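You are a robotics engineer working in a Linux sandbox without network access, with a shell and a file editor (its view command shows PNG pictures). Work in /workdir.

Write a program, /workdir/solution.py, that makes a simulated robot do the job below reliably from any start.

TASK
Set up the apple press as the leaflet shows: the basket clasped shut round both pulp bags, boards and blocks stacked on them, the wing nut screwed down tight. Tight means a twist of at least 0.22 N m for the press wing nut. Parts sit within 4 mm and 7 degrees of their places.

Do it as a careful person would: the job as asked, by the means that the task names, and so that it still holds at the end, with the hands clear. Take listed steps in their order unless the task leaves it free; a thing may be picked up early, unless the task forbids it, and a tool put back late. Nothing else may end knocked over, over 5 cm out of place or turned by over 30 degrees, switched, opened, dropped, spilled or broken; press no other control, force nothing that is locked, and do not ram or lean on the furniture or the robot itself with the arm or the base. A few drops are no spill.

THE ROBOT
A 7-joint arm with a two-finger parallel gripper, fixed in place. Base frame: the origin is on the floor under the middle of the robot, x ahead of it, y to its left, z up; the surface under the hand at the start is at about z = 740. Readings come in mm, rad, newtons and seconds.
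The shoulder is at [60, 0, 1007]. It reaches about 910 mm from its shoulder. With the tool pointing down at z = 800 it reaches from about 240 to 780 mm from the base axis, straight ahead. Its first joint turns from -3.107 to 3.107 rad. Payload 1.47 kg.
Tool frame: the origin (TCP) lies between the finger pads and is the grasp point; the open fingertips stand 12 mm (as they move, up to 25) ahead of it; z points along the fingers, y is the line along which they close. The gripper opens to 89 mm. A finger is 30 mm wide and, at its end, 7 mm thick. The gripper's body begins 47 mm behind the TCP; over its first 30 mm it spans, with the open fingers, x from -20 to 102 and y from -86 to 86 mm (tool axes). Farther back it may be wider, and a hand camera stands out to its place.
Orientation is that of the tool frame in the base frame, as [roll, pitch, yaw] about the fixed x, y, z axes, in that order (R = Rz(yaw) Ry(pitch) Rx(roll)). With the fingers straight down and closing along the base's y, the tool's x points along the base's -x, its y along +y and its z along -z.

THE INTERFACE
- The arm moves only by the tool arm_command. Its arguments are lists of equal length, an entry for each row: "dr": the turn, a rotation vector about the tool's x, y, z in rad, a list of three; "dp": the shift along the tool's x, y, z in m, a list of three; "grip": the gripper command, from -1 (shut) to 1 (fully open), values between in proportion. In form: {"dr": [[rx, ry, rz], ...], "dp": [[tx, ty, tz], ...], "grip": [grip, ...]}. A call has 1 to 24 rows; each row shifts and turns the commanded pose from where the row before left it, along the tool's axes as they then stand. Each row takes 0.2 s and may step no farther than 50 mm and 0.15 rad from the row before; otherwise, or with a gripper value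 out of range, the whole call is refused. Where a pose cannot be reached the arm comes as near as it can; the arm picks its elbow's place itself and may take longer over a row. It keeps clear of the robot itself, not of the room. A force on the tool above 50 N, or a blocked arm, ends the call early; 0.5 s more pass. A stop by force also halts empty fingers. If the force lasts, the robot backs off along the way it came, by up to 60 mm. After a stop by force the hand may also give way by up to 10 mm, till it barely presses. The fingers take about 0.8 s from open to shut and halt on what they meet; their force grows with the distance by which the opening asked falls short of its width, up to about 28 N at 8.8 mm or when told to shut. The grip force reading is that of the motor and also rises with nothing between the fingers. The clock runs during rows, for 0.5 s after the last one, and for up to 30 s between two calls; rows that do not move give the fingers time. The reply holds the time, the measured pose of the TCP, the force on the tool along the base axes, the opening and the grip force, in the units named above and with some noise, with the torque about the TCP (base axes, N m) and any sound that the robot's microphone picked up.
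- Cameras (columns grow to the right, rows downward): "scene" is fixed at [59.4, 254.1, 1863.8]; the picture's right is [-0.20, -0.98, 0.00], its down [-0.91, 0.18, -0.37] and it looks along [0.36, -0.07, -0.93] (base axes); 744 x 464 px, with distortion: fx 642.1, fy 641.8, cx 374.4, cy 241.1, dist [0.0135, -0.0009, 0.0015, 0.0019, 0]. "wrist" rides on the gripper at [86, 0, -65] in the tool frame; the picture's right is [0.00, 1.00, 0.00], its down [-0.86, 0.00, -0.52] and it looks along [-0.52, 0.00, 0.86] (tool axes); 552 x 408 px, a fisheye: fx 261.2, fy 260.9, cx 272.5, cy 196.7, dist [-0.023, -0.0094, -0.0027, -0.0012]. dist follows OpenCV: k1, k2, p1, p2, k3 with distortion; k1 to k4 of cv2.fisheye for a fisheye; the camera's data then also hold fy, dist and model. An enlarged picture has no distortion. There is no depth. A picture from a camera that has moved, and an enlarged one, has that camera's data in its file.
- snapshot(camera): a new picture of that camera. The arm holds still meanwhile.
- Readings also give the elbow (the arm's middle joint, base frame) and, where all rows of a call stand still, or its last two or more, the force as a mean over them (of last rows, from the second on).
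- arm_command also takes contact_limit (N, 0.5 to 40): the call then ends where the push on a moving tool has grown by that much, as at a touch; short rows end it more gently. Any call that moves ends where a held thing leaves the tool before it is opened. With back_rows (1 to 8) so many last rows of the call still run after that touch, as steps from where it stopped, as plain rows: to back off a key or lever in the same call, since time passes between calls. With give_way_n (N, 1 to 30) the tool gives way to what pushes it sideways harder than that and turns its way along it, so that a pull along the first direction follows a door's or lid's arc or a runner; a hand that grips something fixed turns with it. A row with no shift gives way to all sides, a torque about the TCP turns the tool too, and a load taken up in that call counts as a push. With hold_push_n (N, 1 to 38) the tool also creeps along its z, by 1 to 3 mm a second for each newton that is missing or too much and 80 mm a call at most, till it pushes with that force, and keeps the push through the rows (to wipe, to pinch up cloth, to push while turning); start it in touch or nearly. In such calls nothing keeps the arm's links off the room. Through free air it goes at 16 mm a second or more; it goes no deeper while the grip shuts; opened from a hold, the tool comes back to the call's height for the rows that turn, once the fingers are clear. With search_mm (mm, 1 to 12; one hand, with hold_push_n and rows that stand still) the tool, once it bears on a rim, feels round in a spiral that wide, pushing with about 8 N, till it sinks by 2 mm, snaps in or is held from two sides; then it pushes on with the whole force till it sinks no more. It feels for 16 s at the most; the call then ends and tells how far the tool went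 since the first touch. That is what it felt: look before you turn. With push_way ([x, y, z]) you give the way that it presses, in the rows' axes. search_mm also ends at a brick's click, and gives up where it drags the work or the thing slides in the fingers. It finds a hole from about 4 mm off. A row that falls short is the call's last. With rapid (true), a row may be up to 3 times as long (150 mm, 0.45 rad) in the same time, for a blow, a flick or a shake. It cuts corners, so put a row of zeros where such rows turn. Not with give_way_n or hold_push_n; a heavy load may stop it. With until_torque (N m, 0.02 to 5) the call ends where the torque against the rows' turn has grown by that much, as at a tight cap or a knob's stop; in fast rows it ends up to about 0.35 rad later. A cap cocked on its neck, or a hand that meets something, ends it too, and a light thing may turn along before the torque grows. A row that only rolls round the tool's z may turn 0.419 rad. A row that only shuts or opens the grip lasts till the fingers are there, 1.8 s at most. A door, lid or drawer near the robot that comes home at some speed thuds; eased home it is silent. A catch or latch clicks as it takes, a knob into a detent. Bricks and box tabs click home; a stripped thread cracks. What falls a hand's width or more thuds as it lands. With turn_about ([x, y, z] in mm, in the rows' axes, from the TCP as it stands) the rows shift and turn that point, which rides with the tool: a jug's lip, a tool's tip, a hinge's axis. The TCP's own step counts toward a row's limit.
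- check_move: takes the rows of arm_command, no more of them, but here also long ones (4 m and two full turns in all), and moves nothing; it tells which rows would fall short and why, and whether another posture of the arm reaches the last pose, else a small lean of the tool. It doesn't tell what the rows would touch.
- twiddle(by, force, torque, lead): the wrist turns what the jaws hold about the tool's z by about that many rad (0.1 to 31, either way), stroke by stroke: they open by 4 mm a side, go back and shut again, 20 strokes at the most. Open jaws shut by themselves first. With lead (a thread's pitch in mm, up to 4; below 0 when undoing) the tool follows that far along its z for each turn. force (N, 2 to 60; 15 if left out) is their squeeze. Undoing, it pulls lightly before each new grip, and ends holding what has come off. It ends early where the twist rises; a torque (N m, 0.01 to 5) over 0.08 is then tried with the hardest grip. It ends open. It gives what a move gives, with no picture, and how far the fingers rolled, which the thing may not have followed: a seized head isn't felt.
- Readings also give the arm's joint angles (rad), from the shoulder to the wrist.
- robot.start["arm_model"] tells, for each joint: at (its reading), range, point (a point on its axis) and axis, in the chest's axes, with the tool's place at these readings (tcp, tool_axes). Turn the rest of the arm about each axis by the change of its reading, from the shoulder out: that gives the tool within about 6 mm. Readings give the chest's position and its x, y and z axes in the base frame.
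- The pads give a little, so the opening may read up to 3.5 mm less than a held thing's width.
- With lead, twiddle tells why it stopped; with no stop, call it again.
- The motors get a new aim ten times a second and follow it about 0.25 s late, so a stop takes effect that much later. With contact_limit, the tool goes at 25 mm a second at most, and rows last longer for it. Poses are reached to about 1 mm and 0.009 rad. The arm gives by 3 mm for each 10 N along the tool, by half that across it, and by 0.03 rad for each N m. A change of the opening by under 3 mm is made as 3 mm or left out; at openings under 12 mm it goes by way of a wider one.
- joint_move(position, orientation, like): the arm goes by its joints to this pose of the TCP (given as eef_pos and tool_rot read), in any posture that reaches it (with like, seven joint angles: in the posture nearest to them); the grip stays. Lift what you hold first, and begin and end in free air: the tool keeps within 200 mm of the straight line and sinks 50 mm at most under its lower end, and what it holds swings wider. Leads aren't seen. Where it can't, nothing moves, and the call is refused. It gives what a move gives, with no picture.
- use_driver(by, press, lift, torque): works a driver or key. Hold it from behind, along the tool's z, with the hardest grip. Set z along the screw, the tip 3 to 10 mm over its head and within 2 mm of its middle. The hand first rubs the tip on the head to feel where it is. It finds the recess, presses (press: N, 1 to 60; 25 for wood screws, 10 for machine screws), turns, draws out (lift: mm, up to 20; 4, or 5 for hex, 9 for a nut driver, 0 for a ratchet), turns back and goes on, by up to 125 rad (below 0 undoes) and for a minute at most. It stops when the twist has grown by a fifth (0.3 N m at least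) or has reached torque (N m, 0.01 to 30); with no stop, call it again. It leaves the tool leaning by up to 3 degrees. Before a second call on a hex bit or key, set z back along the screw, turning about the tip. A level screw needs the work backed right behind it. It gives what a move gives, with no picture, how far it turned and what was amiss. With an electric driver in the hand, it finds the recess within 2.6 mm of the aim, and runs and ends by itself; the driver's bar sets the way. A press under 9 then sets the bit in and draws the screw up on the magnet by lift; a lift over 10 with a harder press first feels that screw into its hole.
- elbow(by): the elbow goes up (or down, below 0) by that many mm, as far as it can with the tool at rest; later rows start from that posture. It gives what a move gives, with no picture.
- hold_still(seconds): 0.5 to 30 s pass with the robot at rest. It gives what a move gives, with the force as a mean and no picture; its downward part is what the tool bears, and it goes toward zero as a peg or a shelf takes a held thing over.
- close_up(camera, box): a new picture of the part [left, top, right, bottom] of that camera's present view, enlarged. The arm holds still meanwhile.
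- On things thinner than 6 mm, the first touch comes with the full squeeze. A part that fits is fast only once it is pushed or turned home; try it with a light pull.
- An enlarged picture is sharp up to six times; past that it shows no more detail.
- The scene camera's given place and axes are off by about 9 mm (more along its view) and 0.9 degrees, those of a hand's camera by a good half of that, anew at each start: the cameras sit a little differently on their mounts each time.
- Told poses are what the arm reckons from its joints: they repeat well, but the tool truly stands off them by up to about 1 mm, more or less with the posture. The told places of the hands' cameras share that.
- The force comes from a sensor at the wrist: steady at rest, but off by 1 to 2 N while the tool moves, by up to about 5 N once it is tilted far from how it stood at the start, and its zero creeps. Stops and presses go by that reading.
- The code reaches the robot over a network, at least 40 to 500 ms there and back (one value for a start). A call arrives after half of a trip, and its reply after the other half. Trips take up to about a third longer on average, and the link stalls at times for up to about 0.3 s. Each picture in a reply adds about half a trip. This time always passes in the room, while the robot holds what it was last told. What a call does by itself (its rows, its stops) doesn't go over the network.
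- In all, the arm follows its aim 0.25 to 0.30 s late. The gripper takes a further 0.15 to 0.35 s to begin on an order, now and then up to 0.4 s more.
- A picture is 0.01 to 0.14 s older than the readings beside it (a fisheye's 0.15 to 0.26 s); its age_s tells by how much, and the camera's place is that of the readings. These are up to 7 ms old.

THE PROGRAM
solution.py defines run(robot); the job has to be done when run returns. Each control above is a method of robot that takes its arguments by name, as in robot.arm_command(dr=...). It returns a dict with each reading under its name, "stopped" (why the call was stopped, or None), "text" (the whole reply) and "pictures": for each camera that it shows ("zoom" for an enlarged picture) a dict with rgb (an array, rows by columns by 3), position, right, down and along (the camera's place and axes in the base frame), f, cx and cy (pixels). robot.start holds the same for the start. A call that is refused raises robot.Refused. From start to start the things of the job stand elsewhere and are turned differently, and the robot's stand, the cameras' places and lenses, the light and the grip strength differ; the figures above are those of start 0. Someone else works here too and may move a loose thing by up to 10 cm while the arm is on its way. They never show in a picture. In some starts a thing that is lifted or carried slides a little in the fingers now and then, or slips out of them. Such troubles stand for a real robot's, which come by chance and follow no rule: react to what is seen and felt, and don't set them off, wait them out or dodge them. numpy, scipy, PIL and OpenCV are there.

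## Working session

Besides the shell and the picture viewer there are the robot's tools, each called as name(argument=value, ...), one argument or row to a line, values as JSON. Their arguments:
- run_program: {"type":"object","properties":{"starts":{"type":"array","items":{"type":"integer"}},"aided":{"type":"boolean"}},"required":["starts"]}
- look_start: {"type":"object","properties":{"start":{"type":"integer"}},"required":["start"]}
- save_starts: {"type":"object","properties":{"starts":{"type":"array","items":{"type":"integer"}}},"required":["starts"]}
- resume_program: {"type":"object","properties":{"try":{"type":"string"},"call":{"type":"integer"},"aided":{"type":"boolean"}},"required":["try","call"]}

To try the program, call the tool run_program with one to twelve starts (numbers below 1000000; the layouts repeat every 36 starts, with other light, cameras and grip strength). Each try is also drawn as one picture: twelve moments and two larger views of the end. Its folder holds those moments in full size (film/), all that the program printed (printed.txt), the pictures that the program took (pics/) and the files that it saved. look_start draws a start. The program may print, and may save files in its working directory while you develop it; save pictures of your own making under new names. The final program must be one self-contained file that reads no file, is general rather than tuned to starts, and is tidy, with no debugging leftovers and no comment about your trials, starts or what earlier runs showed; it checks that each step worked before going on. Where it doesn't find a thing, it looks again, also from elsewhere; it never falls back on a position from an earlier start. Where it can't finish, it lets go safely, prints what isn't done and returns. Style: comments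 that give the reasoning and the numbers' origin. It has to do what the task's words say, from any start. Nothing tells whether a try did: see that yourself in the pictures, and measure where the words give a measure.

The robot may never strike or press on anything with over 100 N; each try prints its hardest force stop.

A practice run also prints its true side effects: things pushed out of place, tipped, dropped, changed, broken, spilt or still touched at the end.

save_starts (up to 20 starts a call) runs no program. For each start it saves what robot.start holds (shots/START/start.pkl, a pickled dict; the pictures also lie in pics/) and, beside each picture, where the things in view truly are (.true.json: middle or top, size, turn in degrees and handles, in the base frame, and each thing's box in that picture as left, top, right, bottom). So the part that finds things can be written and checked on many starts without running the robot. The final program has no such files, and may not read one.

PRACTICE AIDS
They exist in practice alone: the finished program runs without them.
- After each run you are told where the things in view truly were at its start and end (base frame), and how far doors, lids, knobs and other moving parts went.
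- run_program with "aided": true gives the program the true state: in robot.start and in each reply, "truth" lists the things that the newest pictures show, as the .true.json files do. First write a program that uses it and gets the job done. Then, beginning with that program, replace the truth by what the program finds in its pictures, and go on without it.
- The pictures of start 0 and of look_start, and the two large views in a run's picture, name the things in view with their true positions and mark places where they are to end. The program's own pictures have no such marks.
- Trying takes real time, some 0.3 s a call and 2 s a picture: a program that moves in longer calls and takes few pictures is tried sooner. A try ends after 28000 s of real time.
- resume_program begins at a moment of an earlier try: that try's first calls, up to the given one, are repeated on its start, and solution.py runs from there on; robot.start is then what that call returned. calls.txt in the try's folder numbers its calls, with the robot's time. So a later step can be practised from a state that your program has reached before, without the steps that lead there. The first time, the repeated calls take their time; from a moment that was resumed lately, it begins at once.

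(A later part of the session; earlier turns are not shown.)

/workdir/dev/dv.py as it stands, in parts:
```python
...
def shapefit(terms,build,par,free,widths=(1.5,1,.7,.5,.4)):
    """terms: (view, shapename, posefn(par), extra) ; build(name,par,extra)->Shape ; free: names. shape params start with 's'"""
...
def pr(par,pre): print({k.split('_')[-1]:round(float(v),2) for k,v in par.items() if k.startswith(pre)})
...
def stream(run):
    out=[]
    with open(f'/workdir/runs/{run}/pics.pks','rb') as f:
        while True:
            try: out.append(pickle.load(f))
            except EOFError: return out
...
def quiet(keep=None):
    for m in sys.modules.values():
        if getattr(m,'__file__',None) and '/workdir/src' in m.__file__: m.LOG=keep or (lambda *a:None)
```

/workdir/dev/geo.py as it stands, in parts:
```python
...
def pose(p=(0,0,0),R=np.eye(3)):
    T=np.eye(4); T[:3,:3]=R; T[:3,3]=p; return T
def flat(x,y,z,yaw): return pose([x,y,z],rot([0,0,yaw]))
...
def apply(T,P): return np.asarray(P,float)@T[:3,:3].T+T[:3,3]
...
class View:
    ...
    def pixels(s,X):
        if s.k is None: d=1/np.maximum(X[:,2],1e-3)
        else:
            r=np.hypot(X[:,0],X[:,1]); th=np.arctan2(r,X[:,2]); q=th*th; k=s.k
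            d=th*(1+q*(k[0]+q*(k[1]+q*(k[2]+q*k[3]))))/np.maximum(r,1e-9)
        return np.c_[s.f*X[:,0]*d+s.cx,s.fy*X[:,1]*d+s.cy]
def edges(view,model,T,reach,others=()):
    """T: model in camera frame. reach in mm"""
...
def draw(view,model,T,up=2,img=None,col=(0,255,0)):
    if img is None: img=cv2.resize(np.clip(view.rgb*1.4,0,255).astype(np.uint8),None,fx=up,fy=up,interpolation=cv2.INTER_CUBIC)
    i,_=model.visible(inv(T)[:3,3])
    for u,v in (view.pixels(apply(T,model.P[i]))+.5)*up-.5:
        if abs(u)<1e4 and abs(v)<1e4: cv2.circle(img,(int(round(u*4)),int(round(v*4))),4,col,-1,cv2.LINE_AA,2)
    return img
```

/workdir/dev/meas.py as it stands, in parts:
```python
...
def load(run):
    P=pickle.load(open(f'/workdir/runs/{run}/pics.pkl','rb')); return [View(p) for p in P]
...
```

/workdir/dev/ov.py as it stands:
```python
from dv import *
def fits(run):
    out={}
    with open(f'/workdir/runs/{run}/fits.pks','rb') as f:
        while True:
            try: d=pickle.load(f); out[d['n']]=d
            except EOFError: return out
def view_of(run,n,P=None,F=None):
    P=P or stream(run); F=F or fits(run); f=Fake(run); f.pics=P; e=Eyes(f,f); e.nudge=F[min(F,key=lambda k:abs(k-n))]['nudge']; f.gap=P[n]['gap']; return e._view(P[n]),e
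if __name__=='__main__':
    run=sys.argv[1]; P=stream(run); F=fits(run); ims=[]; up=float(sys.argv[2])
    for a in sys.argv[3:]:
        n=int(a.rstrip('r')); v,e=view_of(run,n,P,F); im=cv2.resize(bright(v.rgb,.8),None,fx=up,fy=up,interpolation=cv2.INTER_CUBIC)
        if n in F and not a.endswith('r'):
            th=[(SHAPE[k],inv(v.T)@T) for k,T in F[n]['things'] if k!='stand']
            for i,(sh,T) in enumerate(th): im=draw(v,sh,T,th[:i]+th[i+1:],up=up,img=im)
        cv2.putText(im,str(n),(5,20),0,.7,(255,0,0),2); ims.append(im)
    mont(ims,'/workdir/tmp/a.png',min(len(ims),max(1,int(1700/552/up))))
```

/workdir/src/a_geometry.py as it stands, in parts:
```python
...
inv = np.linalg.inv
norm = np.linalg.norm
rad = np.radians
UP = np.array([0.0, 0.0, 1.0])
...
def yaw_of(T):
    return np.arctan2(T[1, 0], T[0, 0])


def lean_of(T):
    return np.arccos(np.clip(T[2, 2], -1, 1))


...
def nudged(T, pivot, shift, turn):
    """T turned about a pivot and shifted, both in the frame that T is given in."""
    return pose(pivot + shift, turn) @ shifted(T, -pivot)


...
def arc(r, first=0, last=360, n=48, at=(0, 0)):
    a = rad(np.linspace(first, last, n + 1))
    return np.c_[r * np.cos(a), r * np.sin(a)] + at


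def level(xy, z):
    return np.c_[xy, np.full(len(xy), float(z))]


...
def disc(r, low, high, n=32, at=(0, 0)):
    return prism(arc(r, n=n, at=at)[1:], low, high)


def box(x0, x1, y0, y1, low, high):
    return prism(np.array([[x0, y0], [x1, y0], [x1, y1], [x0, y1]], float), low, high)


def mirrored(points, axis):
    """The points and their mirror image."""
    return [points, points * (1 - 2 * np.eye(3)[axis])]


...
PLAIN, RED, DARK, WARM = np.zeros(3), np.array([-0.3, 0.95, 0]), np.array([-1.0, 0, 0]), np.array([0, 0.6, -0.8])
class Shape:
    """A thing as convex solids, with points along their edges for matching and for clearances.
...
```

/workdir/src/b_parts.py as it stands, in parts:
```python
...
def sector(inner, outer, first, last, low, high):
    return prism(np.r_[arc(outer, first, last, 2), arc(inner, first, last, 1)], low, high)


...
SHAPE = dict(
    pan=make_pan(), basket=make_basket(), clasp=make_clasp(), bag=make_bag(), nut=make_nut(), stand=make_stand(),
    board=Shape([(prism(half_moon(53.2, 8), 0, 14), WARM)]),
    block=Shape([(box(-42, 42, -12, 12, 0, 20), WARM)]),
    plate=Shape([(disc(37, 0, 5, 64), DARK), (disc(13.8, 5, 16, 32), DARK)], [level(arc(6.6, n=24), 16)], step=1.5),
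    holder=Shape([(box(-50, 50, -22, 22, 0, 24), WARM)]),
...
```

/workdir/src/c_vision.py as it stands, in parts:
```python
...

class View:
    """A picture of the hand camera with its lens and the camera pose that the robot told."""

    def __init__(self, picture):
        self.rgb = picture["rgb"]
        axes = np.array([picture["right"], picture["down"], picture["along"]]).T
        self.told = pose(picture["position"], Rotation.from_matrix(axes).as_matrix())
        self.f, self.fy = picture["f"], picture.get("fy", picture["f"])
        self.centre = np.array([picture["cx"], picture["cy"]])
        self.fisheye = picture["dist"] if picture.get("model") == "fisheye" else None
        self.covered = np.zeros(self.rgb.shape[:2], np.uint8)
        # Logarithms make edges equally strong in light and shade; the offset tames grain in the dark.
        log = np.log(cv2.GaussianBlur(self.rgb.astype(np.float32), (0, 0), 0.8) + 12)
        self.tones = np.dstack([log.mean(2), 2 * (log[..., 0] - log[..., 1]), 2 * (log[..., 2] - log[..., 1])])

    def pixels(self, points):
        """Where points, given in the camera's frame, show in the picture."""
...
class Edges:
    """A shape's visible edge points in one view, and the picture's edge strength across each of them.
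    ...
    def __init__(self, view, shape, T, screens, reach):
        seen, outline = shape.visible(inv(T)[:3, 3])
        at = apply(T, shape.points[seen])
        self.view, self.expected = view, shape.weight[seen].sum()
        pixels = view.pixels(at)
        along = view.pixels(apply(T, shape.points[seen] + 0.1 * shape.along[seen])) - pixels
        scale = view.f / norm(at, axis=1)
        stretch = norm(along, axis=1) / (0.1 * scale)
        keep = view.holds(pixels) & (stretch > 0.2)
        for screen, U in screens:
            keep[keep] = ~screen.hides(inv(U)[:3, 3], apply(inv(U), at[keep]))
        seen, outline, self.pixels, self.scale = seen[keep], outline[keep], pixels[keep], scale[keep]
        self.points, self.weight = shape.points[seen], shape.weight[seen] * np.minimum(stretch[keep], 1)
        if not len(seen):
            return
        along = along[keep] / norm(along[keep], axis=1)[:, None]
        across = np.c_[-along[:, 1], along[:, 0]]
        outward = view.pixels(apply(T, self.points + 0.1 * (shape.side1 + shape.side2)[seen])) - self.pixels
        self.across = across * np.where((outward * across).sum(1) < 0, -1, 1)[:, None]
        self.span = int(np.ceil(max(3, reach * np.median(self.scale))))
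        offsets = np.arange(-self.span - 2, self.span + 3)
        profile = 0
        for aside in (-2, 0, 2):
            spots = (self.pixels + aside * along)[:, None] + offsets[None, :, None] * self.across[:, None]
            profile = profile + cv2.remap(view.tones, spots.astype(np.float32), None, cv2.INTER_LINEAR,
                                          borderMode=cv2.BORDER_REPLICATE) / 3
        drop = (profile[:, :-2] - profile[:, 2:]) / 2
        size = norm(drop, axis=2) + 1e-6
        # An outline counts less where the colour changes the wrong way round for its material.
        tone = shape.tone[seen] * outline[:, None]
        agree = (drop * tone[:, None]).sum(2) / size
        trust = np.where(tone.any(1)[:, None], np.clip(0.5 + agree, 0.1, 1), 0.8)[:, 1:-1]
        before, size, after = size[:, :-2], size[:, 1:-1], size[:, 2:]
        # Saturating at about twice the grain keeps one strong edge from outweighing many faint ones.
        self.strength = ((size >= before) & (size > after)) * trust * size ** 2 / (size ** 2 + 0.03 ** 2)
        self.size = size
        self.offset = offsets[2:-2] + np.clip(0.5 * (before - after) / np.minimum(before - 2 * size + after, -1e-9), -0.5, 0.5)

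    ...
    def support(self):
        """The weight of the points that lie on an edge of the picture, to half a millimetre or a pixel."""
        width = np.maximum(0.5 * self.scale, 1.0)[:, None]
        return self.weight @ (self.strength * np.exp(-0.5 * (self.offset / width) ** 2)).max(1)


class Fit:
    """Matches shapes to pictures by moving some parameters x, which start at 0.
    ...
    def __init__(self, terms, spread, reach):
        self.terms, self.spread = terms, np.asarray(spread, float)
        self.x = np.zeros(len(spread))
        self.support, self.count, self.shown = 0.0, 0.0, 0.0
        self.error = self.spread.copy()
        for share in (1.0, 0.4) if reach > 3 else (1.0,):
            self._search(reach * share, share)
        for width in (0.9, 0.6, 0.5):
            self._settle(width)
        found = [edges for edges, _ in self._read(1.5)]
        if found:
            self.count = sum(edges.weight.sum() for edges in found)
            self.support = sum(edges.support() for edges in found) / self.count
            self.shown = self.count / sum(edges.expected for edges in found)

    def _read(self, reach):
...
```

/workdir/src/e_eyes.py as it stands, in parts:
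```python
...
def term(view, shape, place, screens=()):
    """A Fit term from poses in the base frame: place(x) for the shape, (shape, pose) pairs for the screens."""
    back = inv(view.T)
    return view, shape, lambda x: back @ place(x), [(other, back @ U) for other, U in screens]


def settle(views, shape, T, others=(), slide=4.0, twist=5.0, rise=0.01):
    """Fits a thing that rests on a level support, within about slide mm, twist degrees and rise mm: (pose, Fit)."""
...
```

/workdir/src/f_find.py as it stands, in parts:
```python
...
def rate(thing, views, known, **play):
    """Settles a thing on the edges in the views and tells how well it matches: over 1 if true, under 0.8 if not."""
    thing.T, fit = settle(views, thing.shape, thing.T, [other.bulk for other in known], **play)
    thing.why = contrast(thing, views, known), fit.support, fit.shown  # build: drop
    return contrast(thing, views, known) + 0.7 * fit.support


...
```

View /workdir/tmp/a.png

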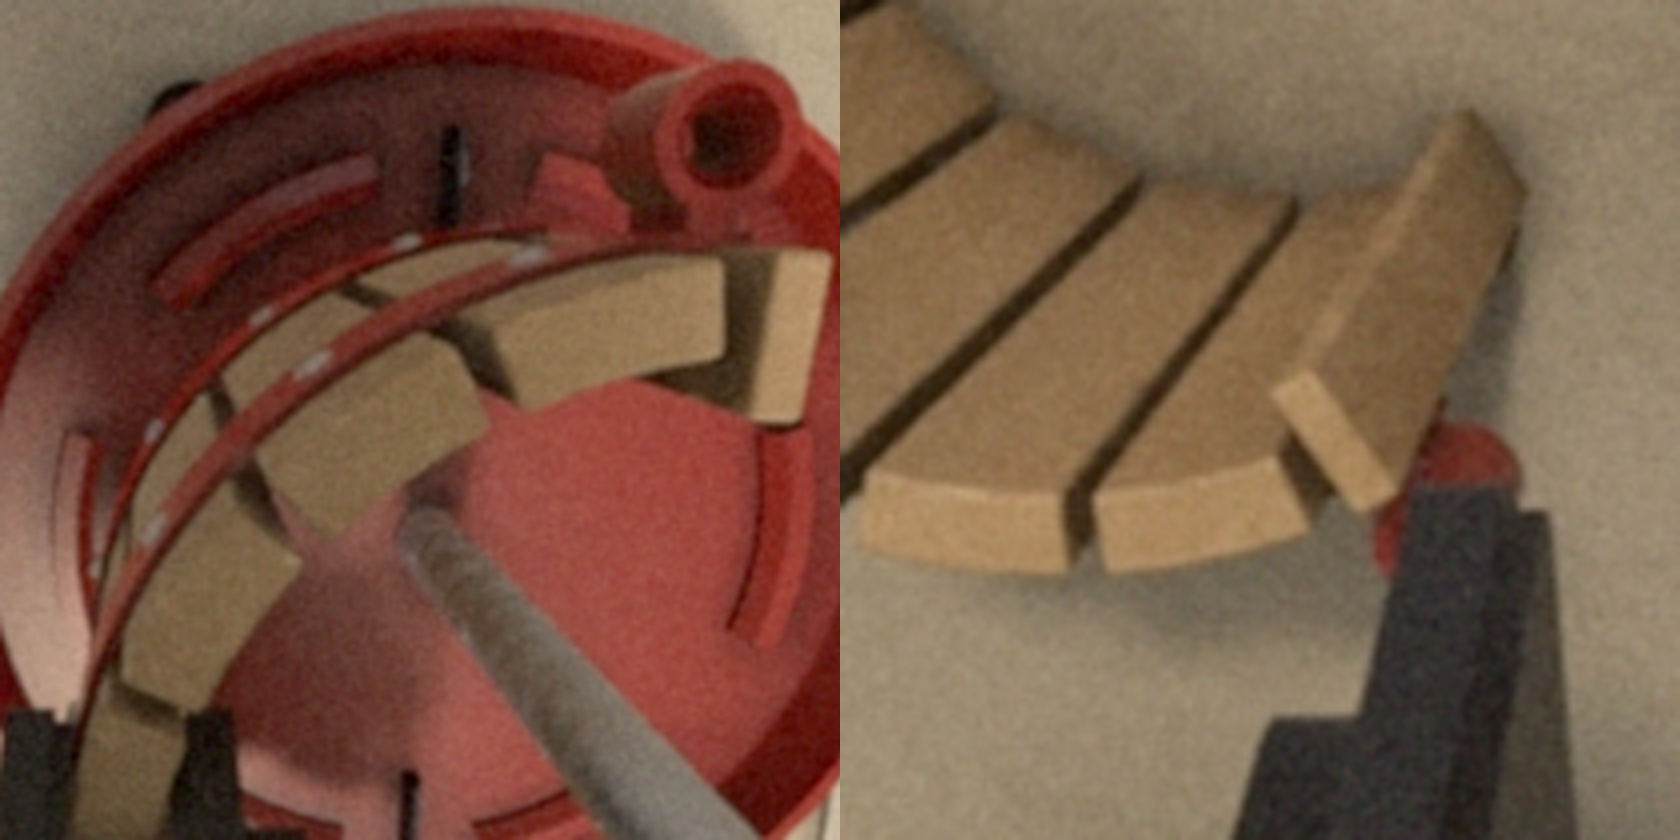

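```bash
cd /workdir; python - <<'E'
import re
s=open('src/c_vision.py').read()
s=s.replace("        self.view, self.expected = view, shape.weight[seen].sum()\n","        self.view = view\n")
s=s.replace("        self.points, self.weight = shape.points[seen], shape.weight[seen] * np.minimum(stretch[keep], 1)\n",
"        # An edge counts by its length in the picture, and less still if it runs toward the camera.\n        self.points, self.weight = shape.points[seen], shape.weight[seen] * self.scale * np.minimum(stretch[keep], 1) ** 2\n")
s=s.replace("self.support, self.count, self.shown = 0.0, 0.0, 0.0","self.support, self.count = 0.0, 0.0")
s=s.replace("            self.shown = self.count / sum(edges.expected for edges in found)\n","")
open('src/c_vision.py','w').write(s)
s=open('src/f_find.py').read()
s=s.replace("fit.support, fit.shown  #","fit.support  #")
open('src/f_find.py','w').write(s)
E
cd dev; export OMP_NUM_THREADS=1 OPENBLAS_NUM_THREADS=1; cat > m14.py <<'E'
from ov import *
from b_parts import sector
quiet()
run='015_start2'; P=stream(run); F=fits(run)
def build(name,p,extra):
    g=lambda k:p['sb_'+k]
    staves=[sector(g('ri'),g('ro'),m-g('hw'),m+g('hw'),0,94) for m in 90+g('pitch')*np.arange(-3.5,4)]
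    ends=mirrored(box(g('x0'),g('x1'),g('y0'),g('y1'),0,94),0)
    eyes=mirrored(disc(g('er'),g('e0'),g('e1'),20,(g('ex'),g('ey'))),0)
    mouths=mirrored(level(arc(g('mr'),n=20,at=(g('ex'),g('ey'))),g('e1')),0)
    return Shape([(w,WARM) for w in staves+ends]+[(e,RED) for e in eyes],mouths)
par={'sb_'+k:v for k,v in dict(ri=55.4,ro=62,hw=9,pitch=21,x0=49,x1=62.5,y0=2,y1=6.4,er=6.2,e0=69,e1=83,ex=72,ey=6.1,mr=4.4).items()}
terms=[]; free=list(par)
V={n:view_of(run,n,P,F)[0] for n in (17,18,19,20,21,22,26)}
T0=F[18]['things'][-1][1]
for n in (17,18):
    T,fit=settle([V[n]],SHAPE['basket'],T0,slide=2,twist=2,rise=1); print(n,T[:3,3],np.degrees(yaw_of(T)),fit.support)
held=inv(V[19].tool)@F[19]['things'][-1][1]
for n in (19,20,21,22,26):
    v=V[n]; tip=25*UP; pan=[T for k,T in F[n]['things'] if k=='pan'][0]
    H=inv(V[18].tool@pose()) # unused
    slid=lambda x: v.tool@nudged(held,tip,x[:3],x[3:])
    fit=Fit([term(v,SHAPE['basket'],slid,[(SHAPE['pan'],pan)])],[2,1,2,.03,.04,.04],7)
    T=slid(fit.x); tr=min((t for t in P[n]['truth'] if t['name']=='basket half'),key=lambda t:norm(np.array(t['centre'])-T[:3,3]))
    print(n,fit.x*(1,1,1,57,57,57),round(fit.support,2),apply(T,(0,31,47))-tr['centre'],np.degrees(yaw_of(T)).round(1),tr['yaw'],np.degrees(lean_of(T)).round(1),tr['tilt'])
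    if n in(19,21): terms.append(draw(v,SHAPE['basket'],inv(v.T)@T,up=2)[:850,:850])
cv2.imwrite('/workdir/tmp/a.png',np.hstack(terms)[...,::-1])
E
python m14.py
```

```text
17 [452.3 189.5 739.1] -88.82927261638231 0.46943832844733124
18 [452.5 190.  739.6] -88.82191044120358 0.49948157975152596
19 [ 0.4 -1.   0.5 -1.1  0.2  0.1] 0.37 [-1.1 -1.2 -2. ] 88.0 87.0 3.0 1
20 [ 0.8 -1.5 -2.4  2.   3.4 -0.9] 0.36 [-2.6  0.9 -0.4] 90.9 89.0 3.6 3
21 [-0.2 -0.9 -0.  -0.3  1.5  0. ] 0.37 [-1.  -1.  -1.8] 88.1 87.0 2.7 1
22 [ 2.  -1.3  0.6  2.6  5.   0.4] 0.36 [-2.7  3.2 -3.2] 89.9 88.0 4.4 2
26 [-0.3 -0.8  2.3 -0.6  2.5  0.2] 0.39 [-0.5 -0.7 -3.9] 86.9 86.0 2.5 3
```

View /workdir/tmp/a.png

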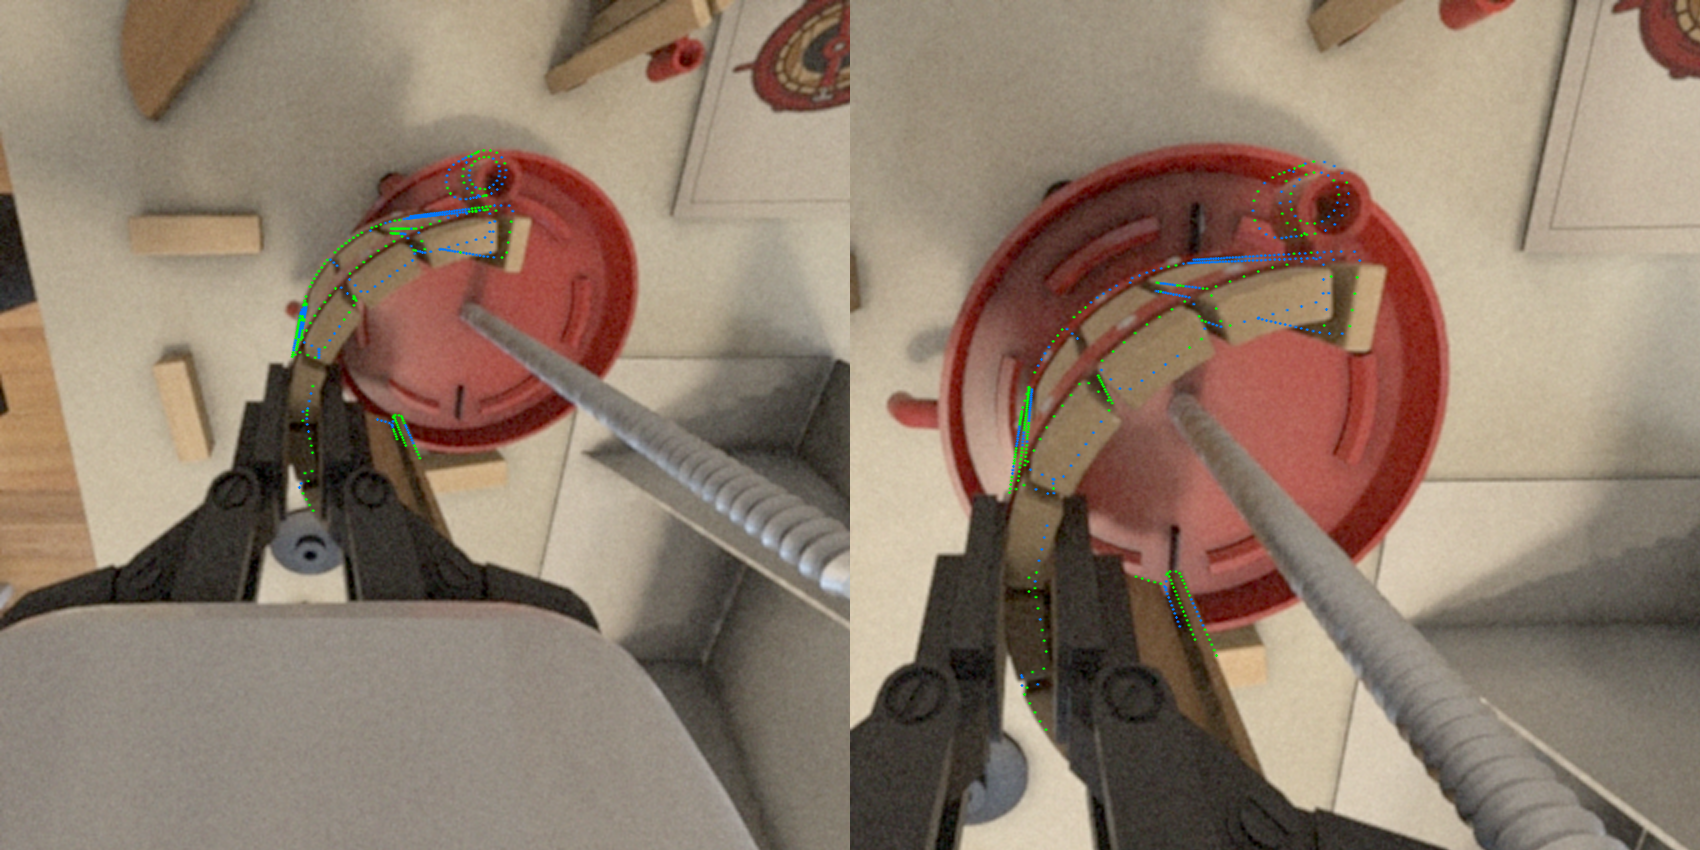

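```bash
cd /workdir/dev; export OMP_NUM_THREADS=1 OPENBLAS_NUM_THREADS=1; cat > m15.py <<'E'
from ov import *
quiet()
run='015_start2'; P=stream(run); F=fits(run)
V={n:view_of(run,n,P,F)[0] for n in (18,19,21)}
held0=inv(V[19].tool)@F[19]['things'][-1][1]; rng=np.random.default_rng(1); ims=[]
print(held0)
for n in (19,21):
    v=V[n]; tip=25*UP; pan=[T for k,T in F[n]['things'] if k=='pan'][0]; res=[]; t0=time.time()
    for k in range(40):
        d=rng.normal(size=6)*[2,2,2,.03,.04,.04]; held=nudged(held0,tip,d[:3],d[3:])
        slid=lambda x: v.tool@nudged(held,tip,x[:3],x[3:])
        fit=Fit([term(v,SHAPE['basket'],slid,[(SHAPE['pan'],pan)])],[2,2,2,.03,.04,.04],7)
        res.append((fit.support,fit.x+d,slid(fit.x)))
    res.sort(key=lambda r:-r[0]); print((time.time()-t0)/40)
    for s,x,T in res[:6]:
        tr=min((t for t in P[n]['truth'] if t['name']=='basket half'),key=lambda t:norm(np.array(t['centre'])-T[:3,3]))
        print(n,x*(1,1,1,57,57,57),round(s,2),apply(T,(0,31,47))-tr['centre'],np.degrees(yaw_of(T)).round(1),tr['yaw'],np.degrees(lean_of(T)).round(1),tr['tilt'])
    ims.append(draw(v,SHAPE['basket'],inv(v.T)@res[0][2],up=2)[:850,:850])
cv2.imwrite('/workdir/tmp/a.png',np.hstack(ims)[...,::-1])
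E
python m15.py
```

```text
[[  1.    0.    0.3 -22.7]
 [  0.   -1.    0.   56.6]
 [  0.3   0.   -1.   96. ]
 [  0.    0.    0.    1. ]]
0.14467806816101075
19 [-0.7 -0.8  2.1 -1.5  1.2  0.7] 0.39 [-0.8 -1.6 -3.7] 87.3 87.0 2.1 1
19 [ 0.1 -1.1  0.8 -1.9  1.7  0.6] 0.38 [-0.8 -1.1 -2. ] 87.2 87.0 2.0 1
19 [ 2.  -0.8  0.7 -1.8  0.6  1.1] 0.38 [-0.7 -0.  -1.7] 86.8 87.0 2.8 1
19 [-0.  -0.8  1.4 -1.6  1.6  0.8] 0.38 [-0.7 -1.2 -2.8] 87.2 87.0 1.9 1
19 [-0.1 -0.8  0.4 -1.5  1.5  0.4] 0.38 [-0.8 -1.3 -2. ] 87.5 87.0 1.9 1
19 [-0.2 -0.7  0.6 -1.4  1.2  0.6] 0.38 [-0.8 -1.4 -2.3] 87.4 87.0 2.0 1
0.155178701877594
21 [ 2.2 -4.9 -0.   1.   4.2 -5.2] 0.39 [-5.1  5.  -1.3] 93.6 87.0 0.4 1
21 [ 2.3 -0.4 -1.9 -0.7  1.5  0.9] 0.38 [-0.6  0.6  0.6] 87.2 87.0 2.6 1
21 [-0.8 -0.4  0.8  0.6  0.8 -0.5] 0.38 [-0.8 -1.4 -3.1] 88.9 87.0 3.4 1
21 [-2.4 -1.3 -0.2  0.5  1.5 -1.6] 0.38 [-1.6 -2.5 -2.4] 89.9 87.0 2.7 1
21 [ 0.7 -0.6 -0.7 -0.1  1.2  0.1] 0.38 [-0.8 -0.4 -1. ] 88.1 87.0 2.9 1
21 [ 1.6 -0.7 -1.4 -0.5  1.5  0.4] 0.38 [-0.7  0.1 -0. ] 87.6 87.0 2.7 1
```

View /workdir/tmp/a.png

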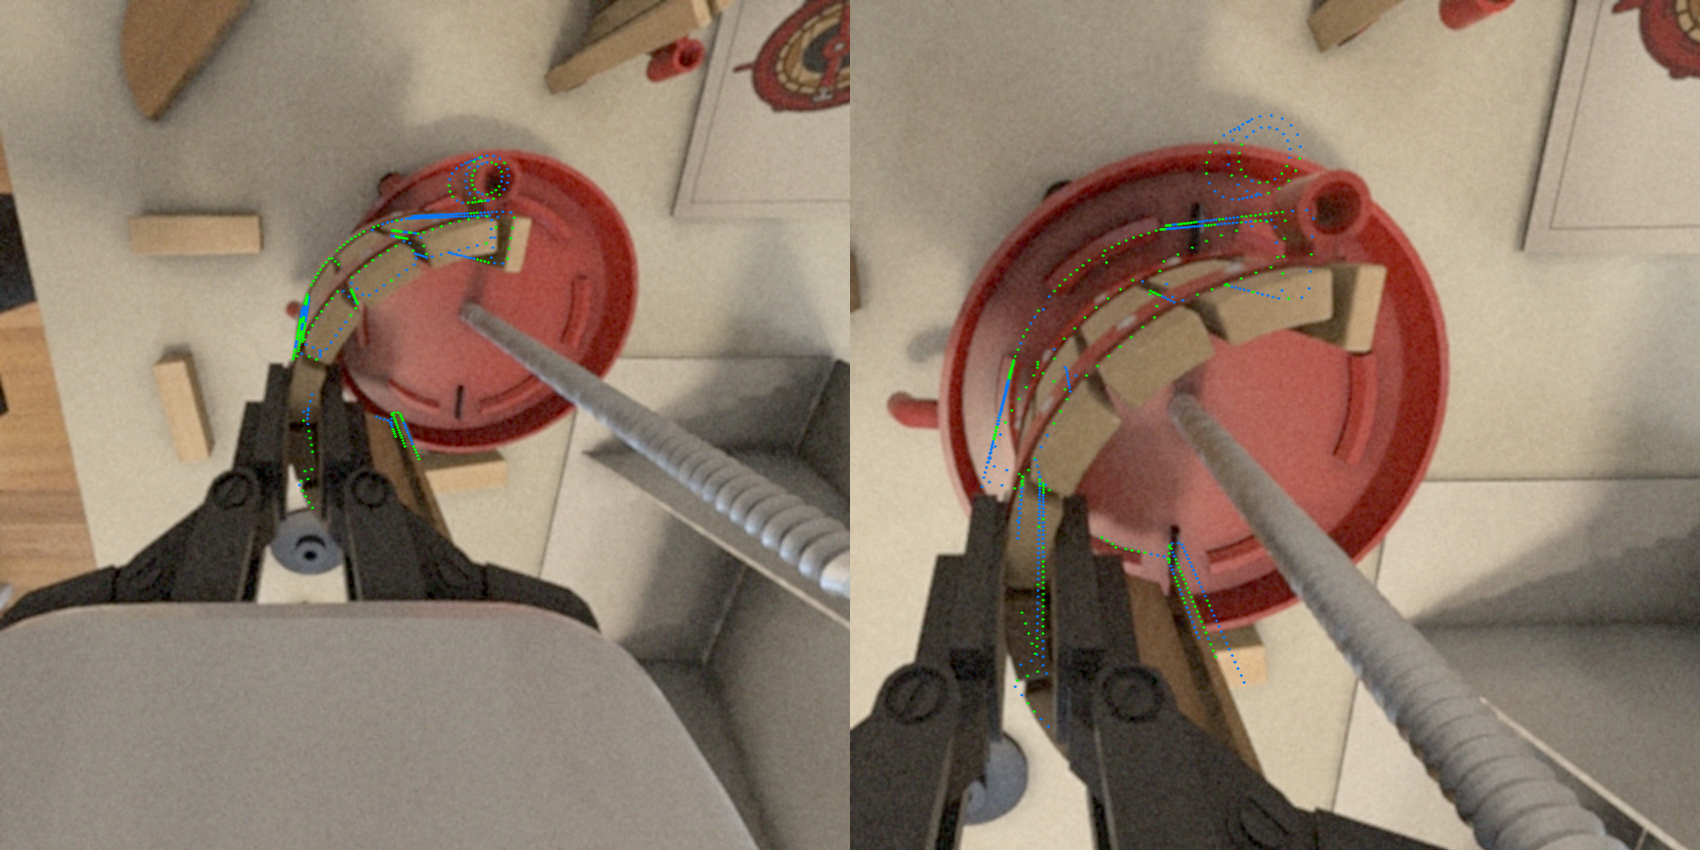

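```bash
cd /workdir/dev; export OMP_NUM_THREADS=1 OPENBLAS_NUM_THREADS=1; cat > m16.py <<'E'
from ov import *
from scipy.optimize import least_squares
quiet()
run='015_start2'; P=stream(run); F=fits(run); n=21
v=view_of(run,n,P,F)[0]; T0=F[n]['things'][-1][1]
sg=np.sign(apply(inv(T0),v.T[:3,3])[0]); print('cam in part',apply(inv(T0),v.T[:3,3]))
pol=lambda r,a:(r*np.cos(rad(a)),r*np.sin(rad(a)),94)
obj=np.array([(62.5,6.4,94),(62.5,2,94),(49,2,94),(49,6.4,94),(72,6.1,83),pol(62,7.5),pol(55,7.5),pol(55,25.5),pol(55,28.5),pol(55,46.5),pol(55,49.5),(-49,2,0)])*(sg,1,1)
im=np.array([(772,251),(832,253),(800,422),(750,420),(733,128),(722,262),(722,355),(525,410),(485,430),(335,535),(300,565)])
im=np.r_[(im+.5)/4-.5+(60,70),[(164,289)]]
f=lambda x:(v.pixels(apply(inv(v.T)@T0@pose(x[:3],x[3:]),obj))-im).ravel()
r=least_squares(f,np.zeros(6)); print(r.x*(1,1,1,57,57,57)); print(r.fun.reshape(-1,2).T)
T=T0@pose(r.x[:3],r.x[3:]); tr=min((t for t in P[n]['truth'] if t['name']=='basket half'),key=lambda t:norm(np.array(t['centre'])-T[:3,3]))
print(apply(T,(0,31,47))-tr['centre'],np.degrees(yaw_of(T)).round(1),tr['yaw'],np.degrees(lean_of(T)).round(1),tr['tilt'])
e=Edges(v,SHAPE['basket'],inv(v.T)@T,(),1.5); print(e.support()/e.weight.sum())
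cv2.imwrite('/workdir/tmp/a.png',draw(v,SHAPE['basket'],inv(v.T)@T,up=3)[150:1100,100:950,::-1])
E
python m16.py
```

```text
cam in part [ 57.2  55.7 193.6]
[-0.8 -0.6  4.4 -0.6 -1.5 -0.8]
[[-1.2 -2.4 -2.  -2.8 -2.3  5.4  4.6  1.1  2.9 -3.4 -0.8  1.2]
 [-0.1 -0.2  0.2  0.3  1.6  0.4 -0.6 -0.7 -2.   1.5 -0.  -0.6]]
[-0.6 -2.1  2.5] 87.7 87.0 1.7 1
0.269230437788394
```

View /workdir/tmp/a.png

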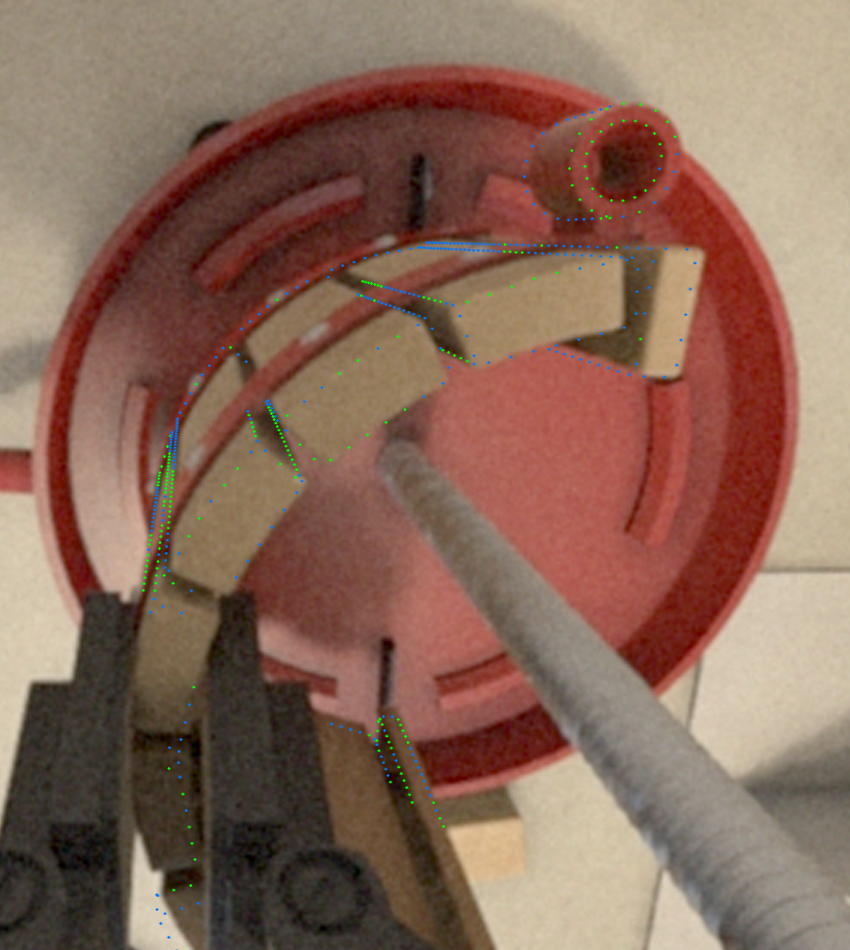

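```bash
cd /workdir/dev; export OMP_NUM_THREADS=1 OPENBLAS_NUM_THREADS=1; cat > m17.py <<'E'
from ov import *
from b_parts import sector
from scipy.optimize import least_squares
quiet()
run='015_start2'; P=stream(run); F=fits(run); n=21
V={n:view_of(run,n,P,F)[0] for n in range(17,29)}
v=V[21]; T0=F[21]['things'][-1][1]
pol=lambda r,a:(r*np.cos(rad(a)),r*np.sin(rad(a)),94)
im=np.array([(772,251),(832,253),(800,422),(750,420),(733,128),(722,262),(722,355),(525,410),(485,430),(335,535),(300,565)])
im=np.r_[(im+.5)/4-.5+(60,70),[(164,289)]]
def f(x):
    p,h=x[6:8]; a=90-3.5*p
    obj=np.array([(62.5,6.4,94),(62.5,2,94),(49,2,94),(49,6.4,94),(72,6.1,83),pol(62,a-h),pol(55,a-h),pol(55,a+h),pol(55,a+p-h),pol(55,a+p+h),pol(55,a+2*p-h),(-49,2,0)])
    return np.r_[(v.pixels(apply(inv(v.T)@T0@pose(x[:3],x[3:6]),obj))-im).ravel()]
r=least_squares(f,np.r_[np.zeros(6),21,9]); print(r.x*(1,1,1,57,57,57,1,1)); print(r.fun.reshape(-1,2).T)
held=inv(v.tool)@T0@pose(r.x[:3],r.x[3:6])
def build(name,p,extra):
    g=lambda k:p['sb_'+k]
    staves=[sector(g('ri'),g('ro'),m-g('hw'),m+g('hw'),0,94) for m in 90+g('pitch')*np.arange(-3.5,4)]
    ends=mirrored(box(g('x0'),g('x1'),g('y0'),g('y1'),0,94),0)
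    eyes=mirrored(disc(g('er'),g('e0'),g('e1'),20,(g('ex'),g('ey'))),0)
    mouths=mirrored(level(arc(g('mr'),n=20,at=(g('ex'),g('ey'))),g('e1')),0)
    return Shape([(w,WARM) for w in staves+ends]+[(e,RED) for e in eyes],mouths,step=1.5)
par={'sb_'+k:v for k,v in dict(ri=55.4,ro=62,hw=r.x[7],pitch=r.x[6],x0=49,x1=62.5,y0=2,y1=6.4,er=6.2,e0=69,e1=83,ex=72,ey=6.1,mr=4.4).items()}
for i in range(6): par[f'h{i}']=0
terms=[(V[n],'b',lambda p,n=n:inv(V[n].T)@V[n].tool@held@pose([p[f'h{i}'] for i in range(3)],[p[f'h{i}']*.01 for i in range(3,6)]),0) for n in (19,20,21,22)]
bs=[T for k,T in F[18]['things'] if k=='basket']
for j,T in enumerate(bs):
  for n in (17,18):
    T,_=settle([V[n]],build('b',par,0),T,slide=3,twist=3)
    for i in 'xya': par[f'b{j}{n}{i}']=0
    terms.append((V[n],'b',lambda p,n=n,j=j,T=T:inv(V[n].T)@T@flat(p[f'b{j}{n}x'],p[f'b{j}{n}y'],p['tz'],.01*p[f'b{j}{n}a']),0))
par['tz']=0
par=shapefit(terms,build,par,list(par),widths=(1.2,1,.8,.7,.5,.4,.4)); pr(par,'sb'); pr(par,'h'); pr(par,'tz')
m=build('b',par,0); ims=[]
for v,_,pf,_ in terms:
    e=Edges(v,m,pf(par),(),1.5); print(round(e.support()/e.weight.sum(),2),end=' ')
T=V[21].T@terms[2][2](par); tr=min((t for t in P[21]['truth'] if t['name']=='basket half'),key=lambda t:norm(np.array(t['centre'])-T[:3,3]))
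print(apply(T,(0,31,47))-tr['centre'],np.degrees(yaw_of(T)).round(1),tr['yaw'],np.degrees(lean_of(T)).round(1),tr['tilt'])
pickle.dump((par,inv(V[21].tool)@T),open('/workdir/tmp/bas.pkl','wb'))
a=draw(V[21],m,terms[2][2](par),up=3)[150:1100,100:950]; b=draw(V[17],m,terms[-2][2](par),up=2.5); b=draw(V[17],m,terms[-4][2](par),up=2.5,img=b)[270:1220,0:850]
cv2.imwrite('/workdir/tmp/a.png',np.hstack([a,b])[...,::-1])
E
python m17.py
```

```text
[-1.3 -0.6  3.5 -0.2 -1.1 -1.4 20.5  8.3]
[[ 1.2 -0.2 -0.1 -0.7  0.  -0.3 -0.2  1.   0.8 -1.5 -0.4  0.2]
 [-0.4 -0.3 -0.6 -0.6  1.9  0.9 -0.5 -0.7 -0.9  0.7  0.8 -0.4]]
median miss 0.193
{'ri': 55.18, 'ro': 62.93, 'hw': 8.87, 'pitch': 20.37, 'x0': 49.64, 'x1': 62.6, 'y0': 2.23, 'y1': 6.68, 'er': 6.32, 'e0': 68.86, 'e1': 81.79, 'ex': 72.13, 'ey': 6.58, 'mr': 4.42}
{'h0': 0.86, 'h1': -1.82, 'h2': -1.61, 'h3': -1.21, 'h4': -1.24, 'h5': -0.03}
{'tz': 0.1}
0.36 0.35 0.38 0.35 0.62 0.52 0.57 0.56 [ 1.  -1.9 -0.2] 87.0 87.0 1.5 1
```

View /workdir/tmp/a.png

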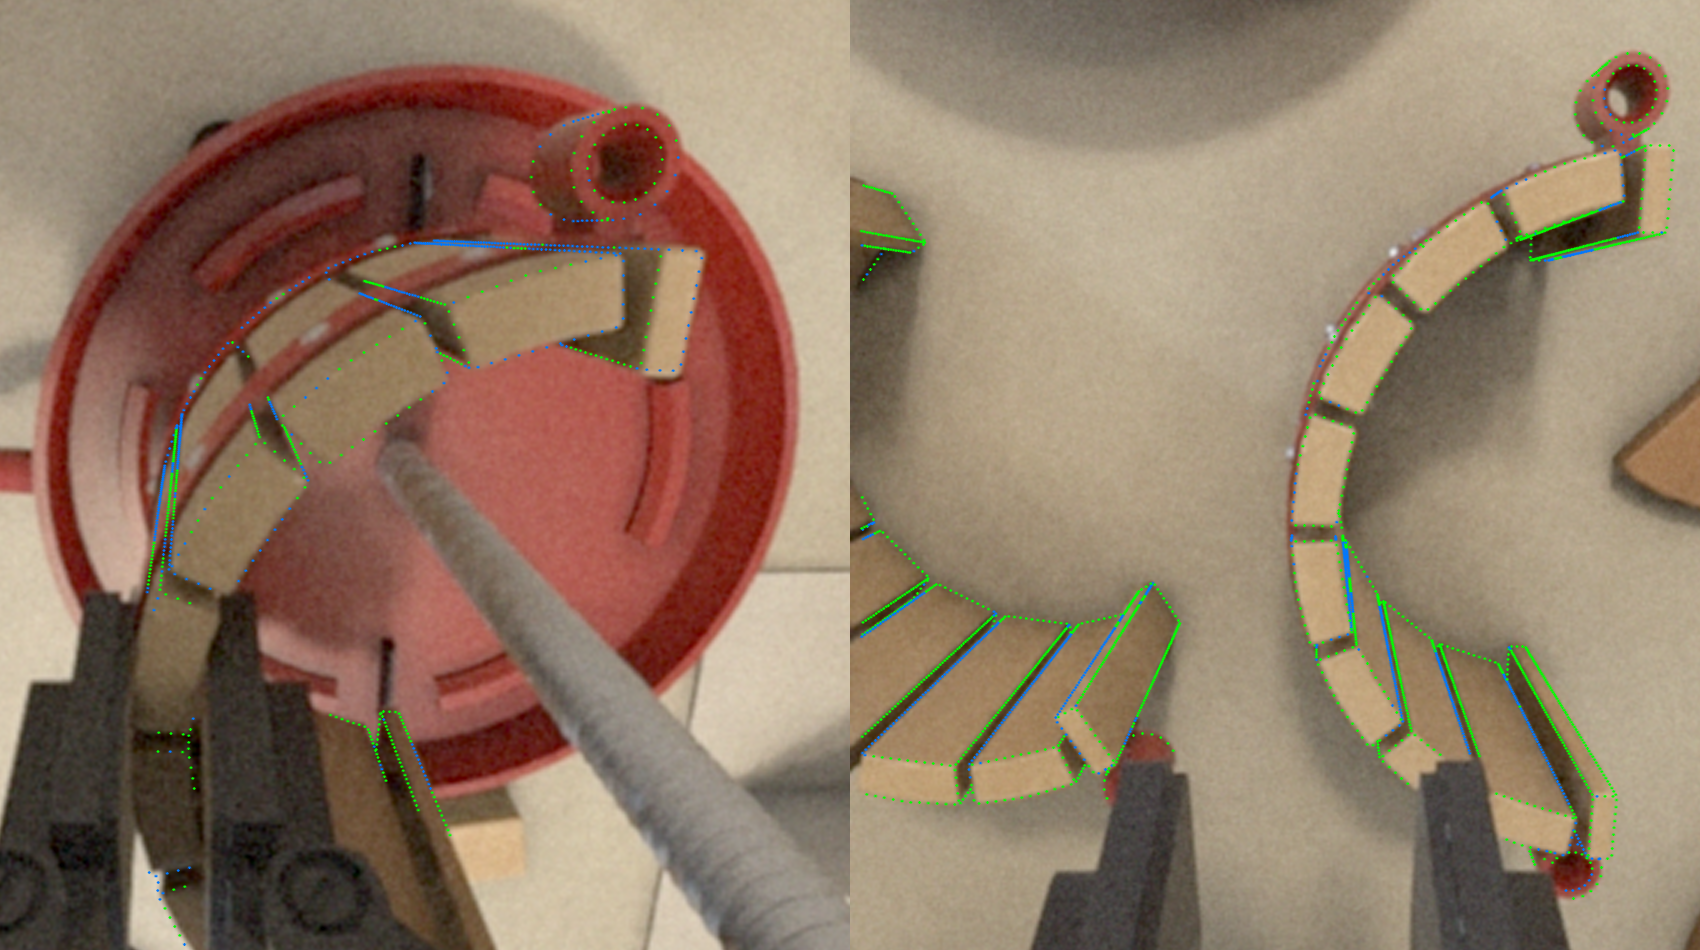

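```bash
cd /workdir; python - <<'E'
s=open('src/c_vision.py').read()
old=s[s.index("        profile = 0\n"):s.index("        # An outline counts less")]
new='''        spots = self.pixels[:, None] + offsets[None, :, None] * self.across[:, None]
        left, middle, right = (cv2.remap(view.tones, (spots + aside * along[:, None]).astype(np.float32), None,
                                         cv2.INTER_LINEAR, borderMode=cv2.BORDER_REPLICATE) for aside in (-2, 0, 2))
        profile = (left + middle + right) / 3
        drop = (profile[:, :-2] - profile[:, 2:]) / 2
        size = norm(drop, axis=2) + 1e-6
        # An edge of the picture that crosses the line also changes along it; at 27 degrees it counts half.
        askew = norm(left - right, axis=2)[:, 2:-2] / 4
'''
s=s.replace(old,new)
s=s.replace("""        # Saturating at about twice the grain keeps one strong edge from outweighing many faint ones.
        self.strength = ((size >= before) & (size > after)) * trust * size ** 2 / (size ** 2 + 0.03 ** 2)
""","""        # Saturating at a few times the grain keeps one strong edge from outweighing many faint ones.
        self.strength = ((size >= before) & (size > after)) * trust * size ** 2 / (size ** 2 + (2 * askew) ** 2 + (K[0] * view.grain) ** 2)
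""")
s=s.replace("""2 * (log[..., 2] - log[..., 1])])
""","""2 * (log[..., 2] - log[..., 1])])
        self.grain = np.median(norm(self.tones[::4, 2:] - self.tones[::4, :-2], axis=2)) / 2
""")
s=s.replace("class View:","K=[3]\nclass View:")
open('src/c_vision.py','w').write(s)
E
cd dev; export OMP_NUM_THREADS=1 OPENBLAS_NUM_THREADS=1; cat > m18.py <<'E'
from ov import *
from b_parts import sector
quiet()
run='015_start2'; P=stream(run); F=fits(run)
V={n:view_of(run,n,P,F)[0] for n in range(17,29)}
print([round(float(v.grain),4) for v in V.values()][:5])
par,held=pickle.load(open('/workdir/tmp/bas.pkl','rb'))
def build(name,p,extra):
    g=lambda k:p['sb_'+k]
    staves=[sector(g('ri'),g('ro'),m-g('hw'),m+g('hw'),0,94) for m in 90+g('pitch')*np.arange(-3.5,4)]
    ends=mirrored(box(g('x0'),g('x1'),g('y0'),g('y1'),0,94),0)
    eyes=mirrored(disc(g('er'),g('e0'),g('e1'),20,(g('ex'),g('ey'))),0)
    mouths=mirrored(level(arc(g('mr'),n=20,at=(g('ex'),g('ey'))),g('e1')),0)
    hoops=[level(arc(g('hr'),8,172,32),g(k)) for k in ('h0','h1','h2','h3')] if extra else []
    return Shape([(w,WARM) for w in staves+ends]+[(e,RED) for e in eyes],mouths+hoops,step=1.5)
par={k:v for k,v in par.items() if k.startswith('sb')}; par.update(sb_ro=62,sb_hr=63.2,sb_h0=12,sb_h1=24,sb_h2=70,sb_h3=82)
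m=build('b',par,0); rng=np.random.default_rng(0); ims=[]
for n in (21,):
    v=V[n]; tip=25*UP; res=[]
    for k in range(30):
        d=rng.normal(size=6)*[1,1,1,.02,.02,.02]; h=nudged(held,tip,d[:3],d[3:])
        slid=lambda x: v.tool@nudged(h,tip,x[:3],x[3:])
        fit=Fit([term(v,m,slid)],[2,2,2,.03,.04,.04],7); res.append((fit.support,fit.x+d,slid(fit.x)))
    res.sort(key=lambda r:-r[0])
    for s,x,T in res[:12:2]:
        tr=min((t for t in P[n]['truth'] if t['name']=='basket half'),key=lambda t:norm(np.array(t['centre'])-T[:3,3]))
        print(n,x*(1,1,1,57,57,57),round(s,2),apply(T,(0,31,47))-tr['centre'],np.degrees(yaw_of(T)).round(1),tr['yaw'],np.degrees(lean_of(T)).round(1),tr['tilt'])
    T=res[0][2]; pickle.dump((par,inv(v.tool)@T),open('/workdir/tmp/bas2.pkl','wb'))
    ims.append(draw(v,build('b',par,1),inv(v.T)@T,up=4)[350:1250,200:1200])
cv2.imwrite('/workdir/tmp/a.png',np.hstack(ims)[...,::-1])
E
python m18.py
```

```text
[0.0182, 0.0171, 0.0195, 0.0181, 0.0203]
21 [ 0.2 -0.2 -0.1 -0.3  0.   0.1] 0.28 [ 1.  -1.7  0.1] 86.9 87.0 1.7 1
21 [ 0.3 -0.2 -0.1 -0.3  0.   0.1] 0.28 [ 1.  -1.7  0.1] 86.9 87.0 1.7 1
21 [ 0.3 -0.2 -0.1 -0.3  0.   0. ] 0.28 [ 1.  -1.7  0.1] 86.9 87.0 1.7 1
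21 [ 0.2 -0.2 -0.1 -0.3  0.   0.1] 0.28 [ 1.  -1.7  0.1] 86.9 87.0 1.7 1
21 [ 0.2 -0.1 -0.1 -0.3  0.   0.1] 0.28 [ 1.  -1.7  0.1] 86.9 87.0 1.7 1
21 [ 0.2 -0.2 -0.  -0.3  0.   0.1] 0.28 [ 1.  -1.7  0.1] 86.9 87.0 1.7 1
```

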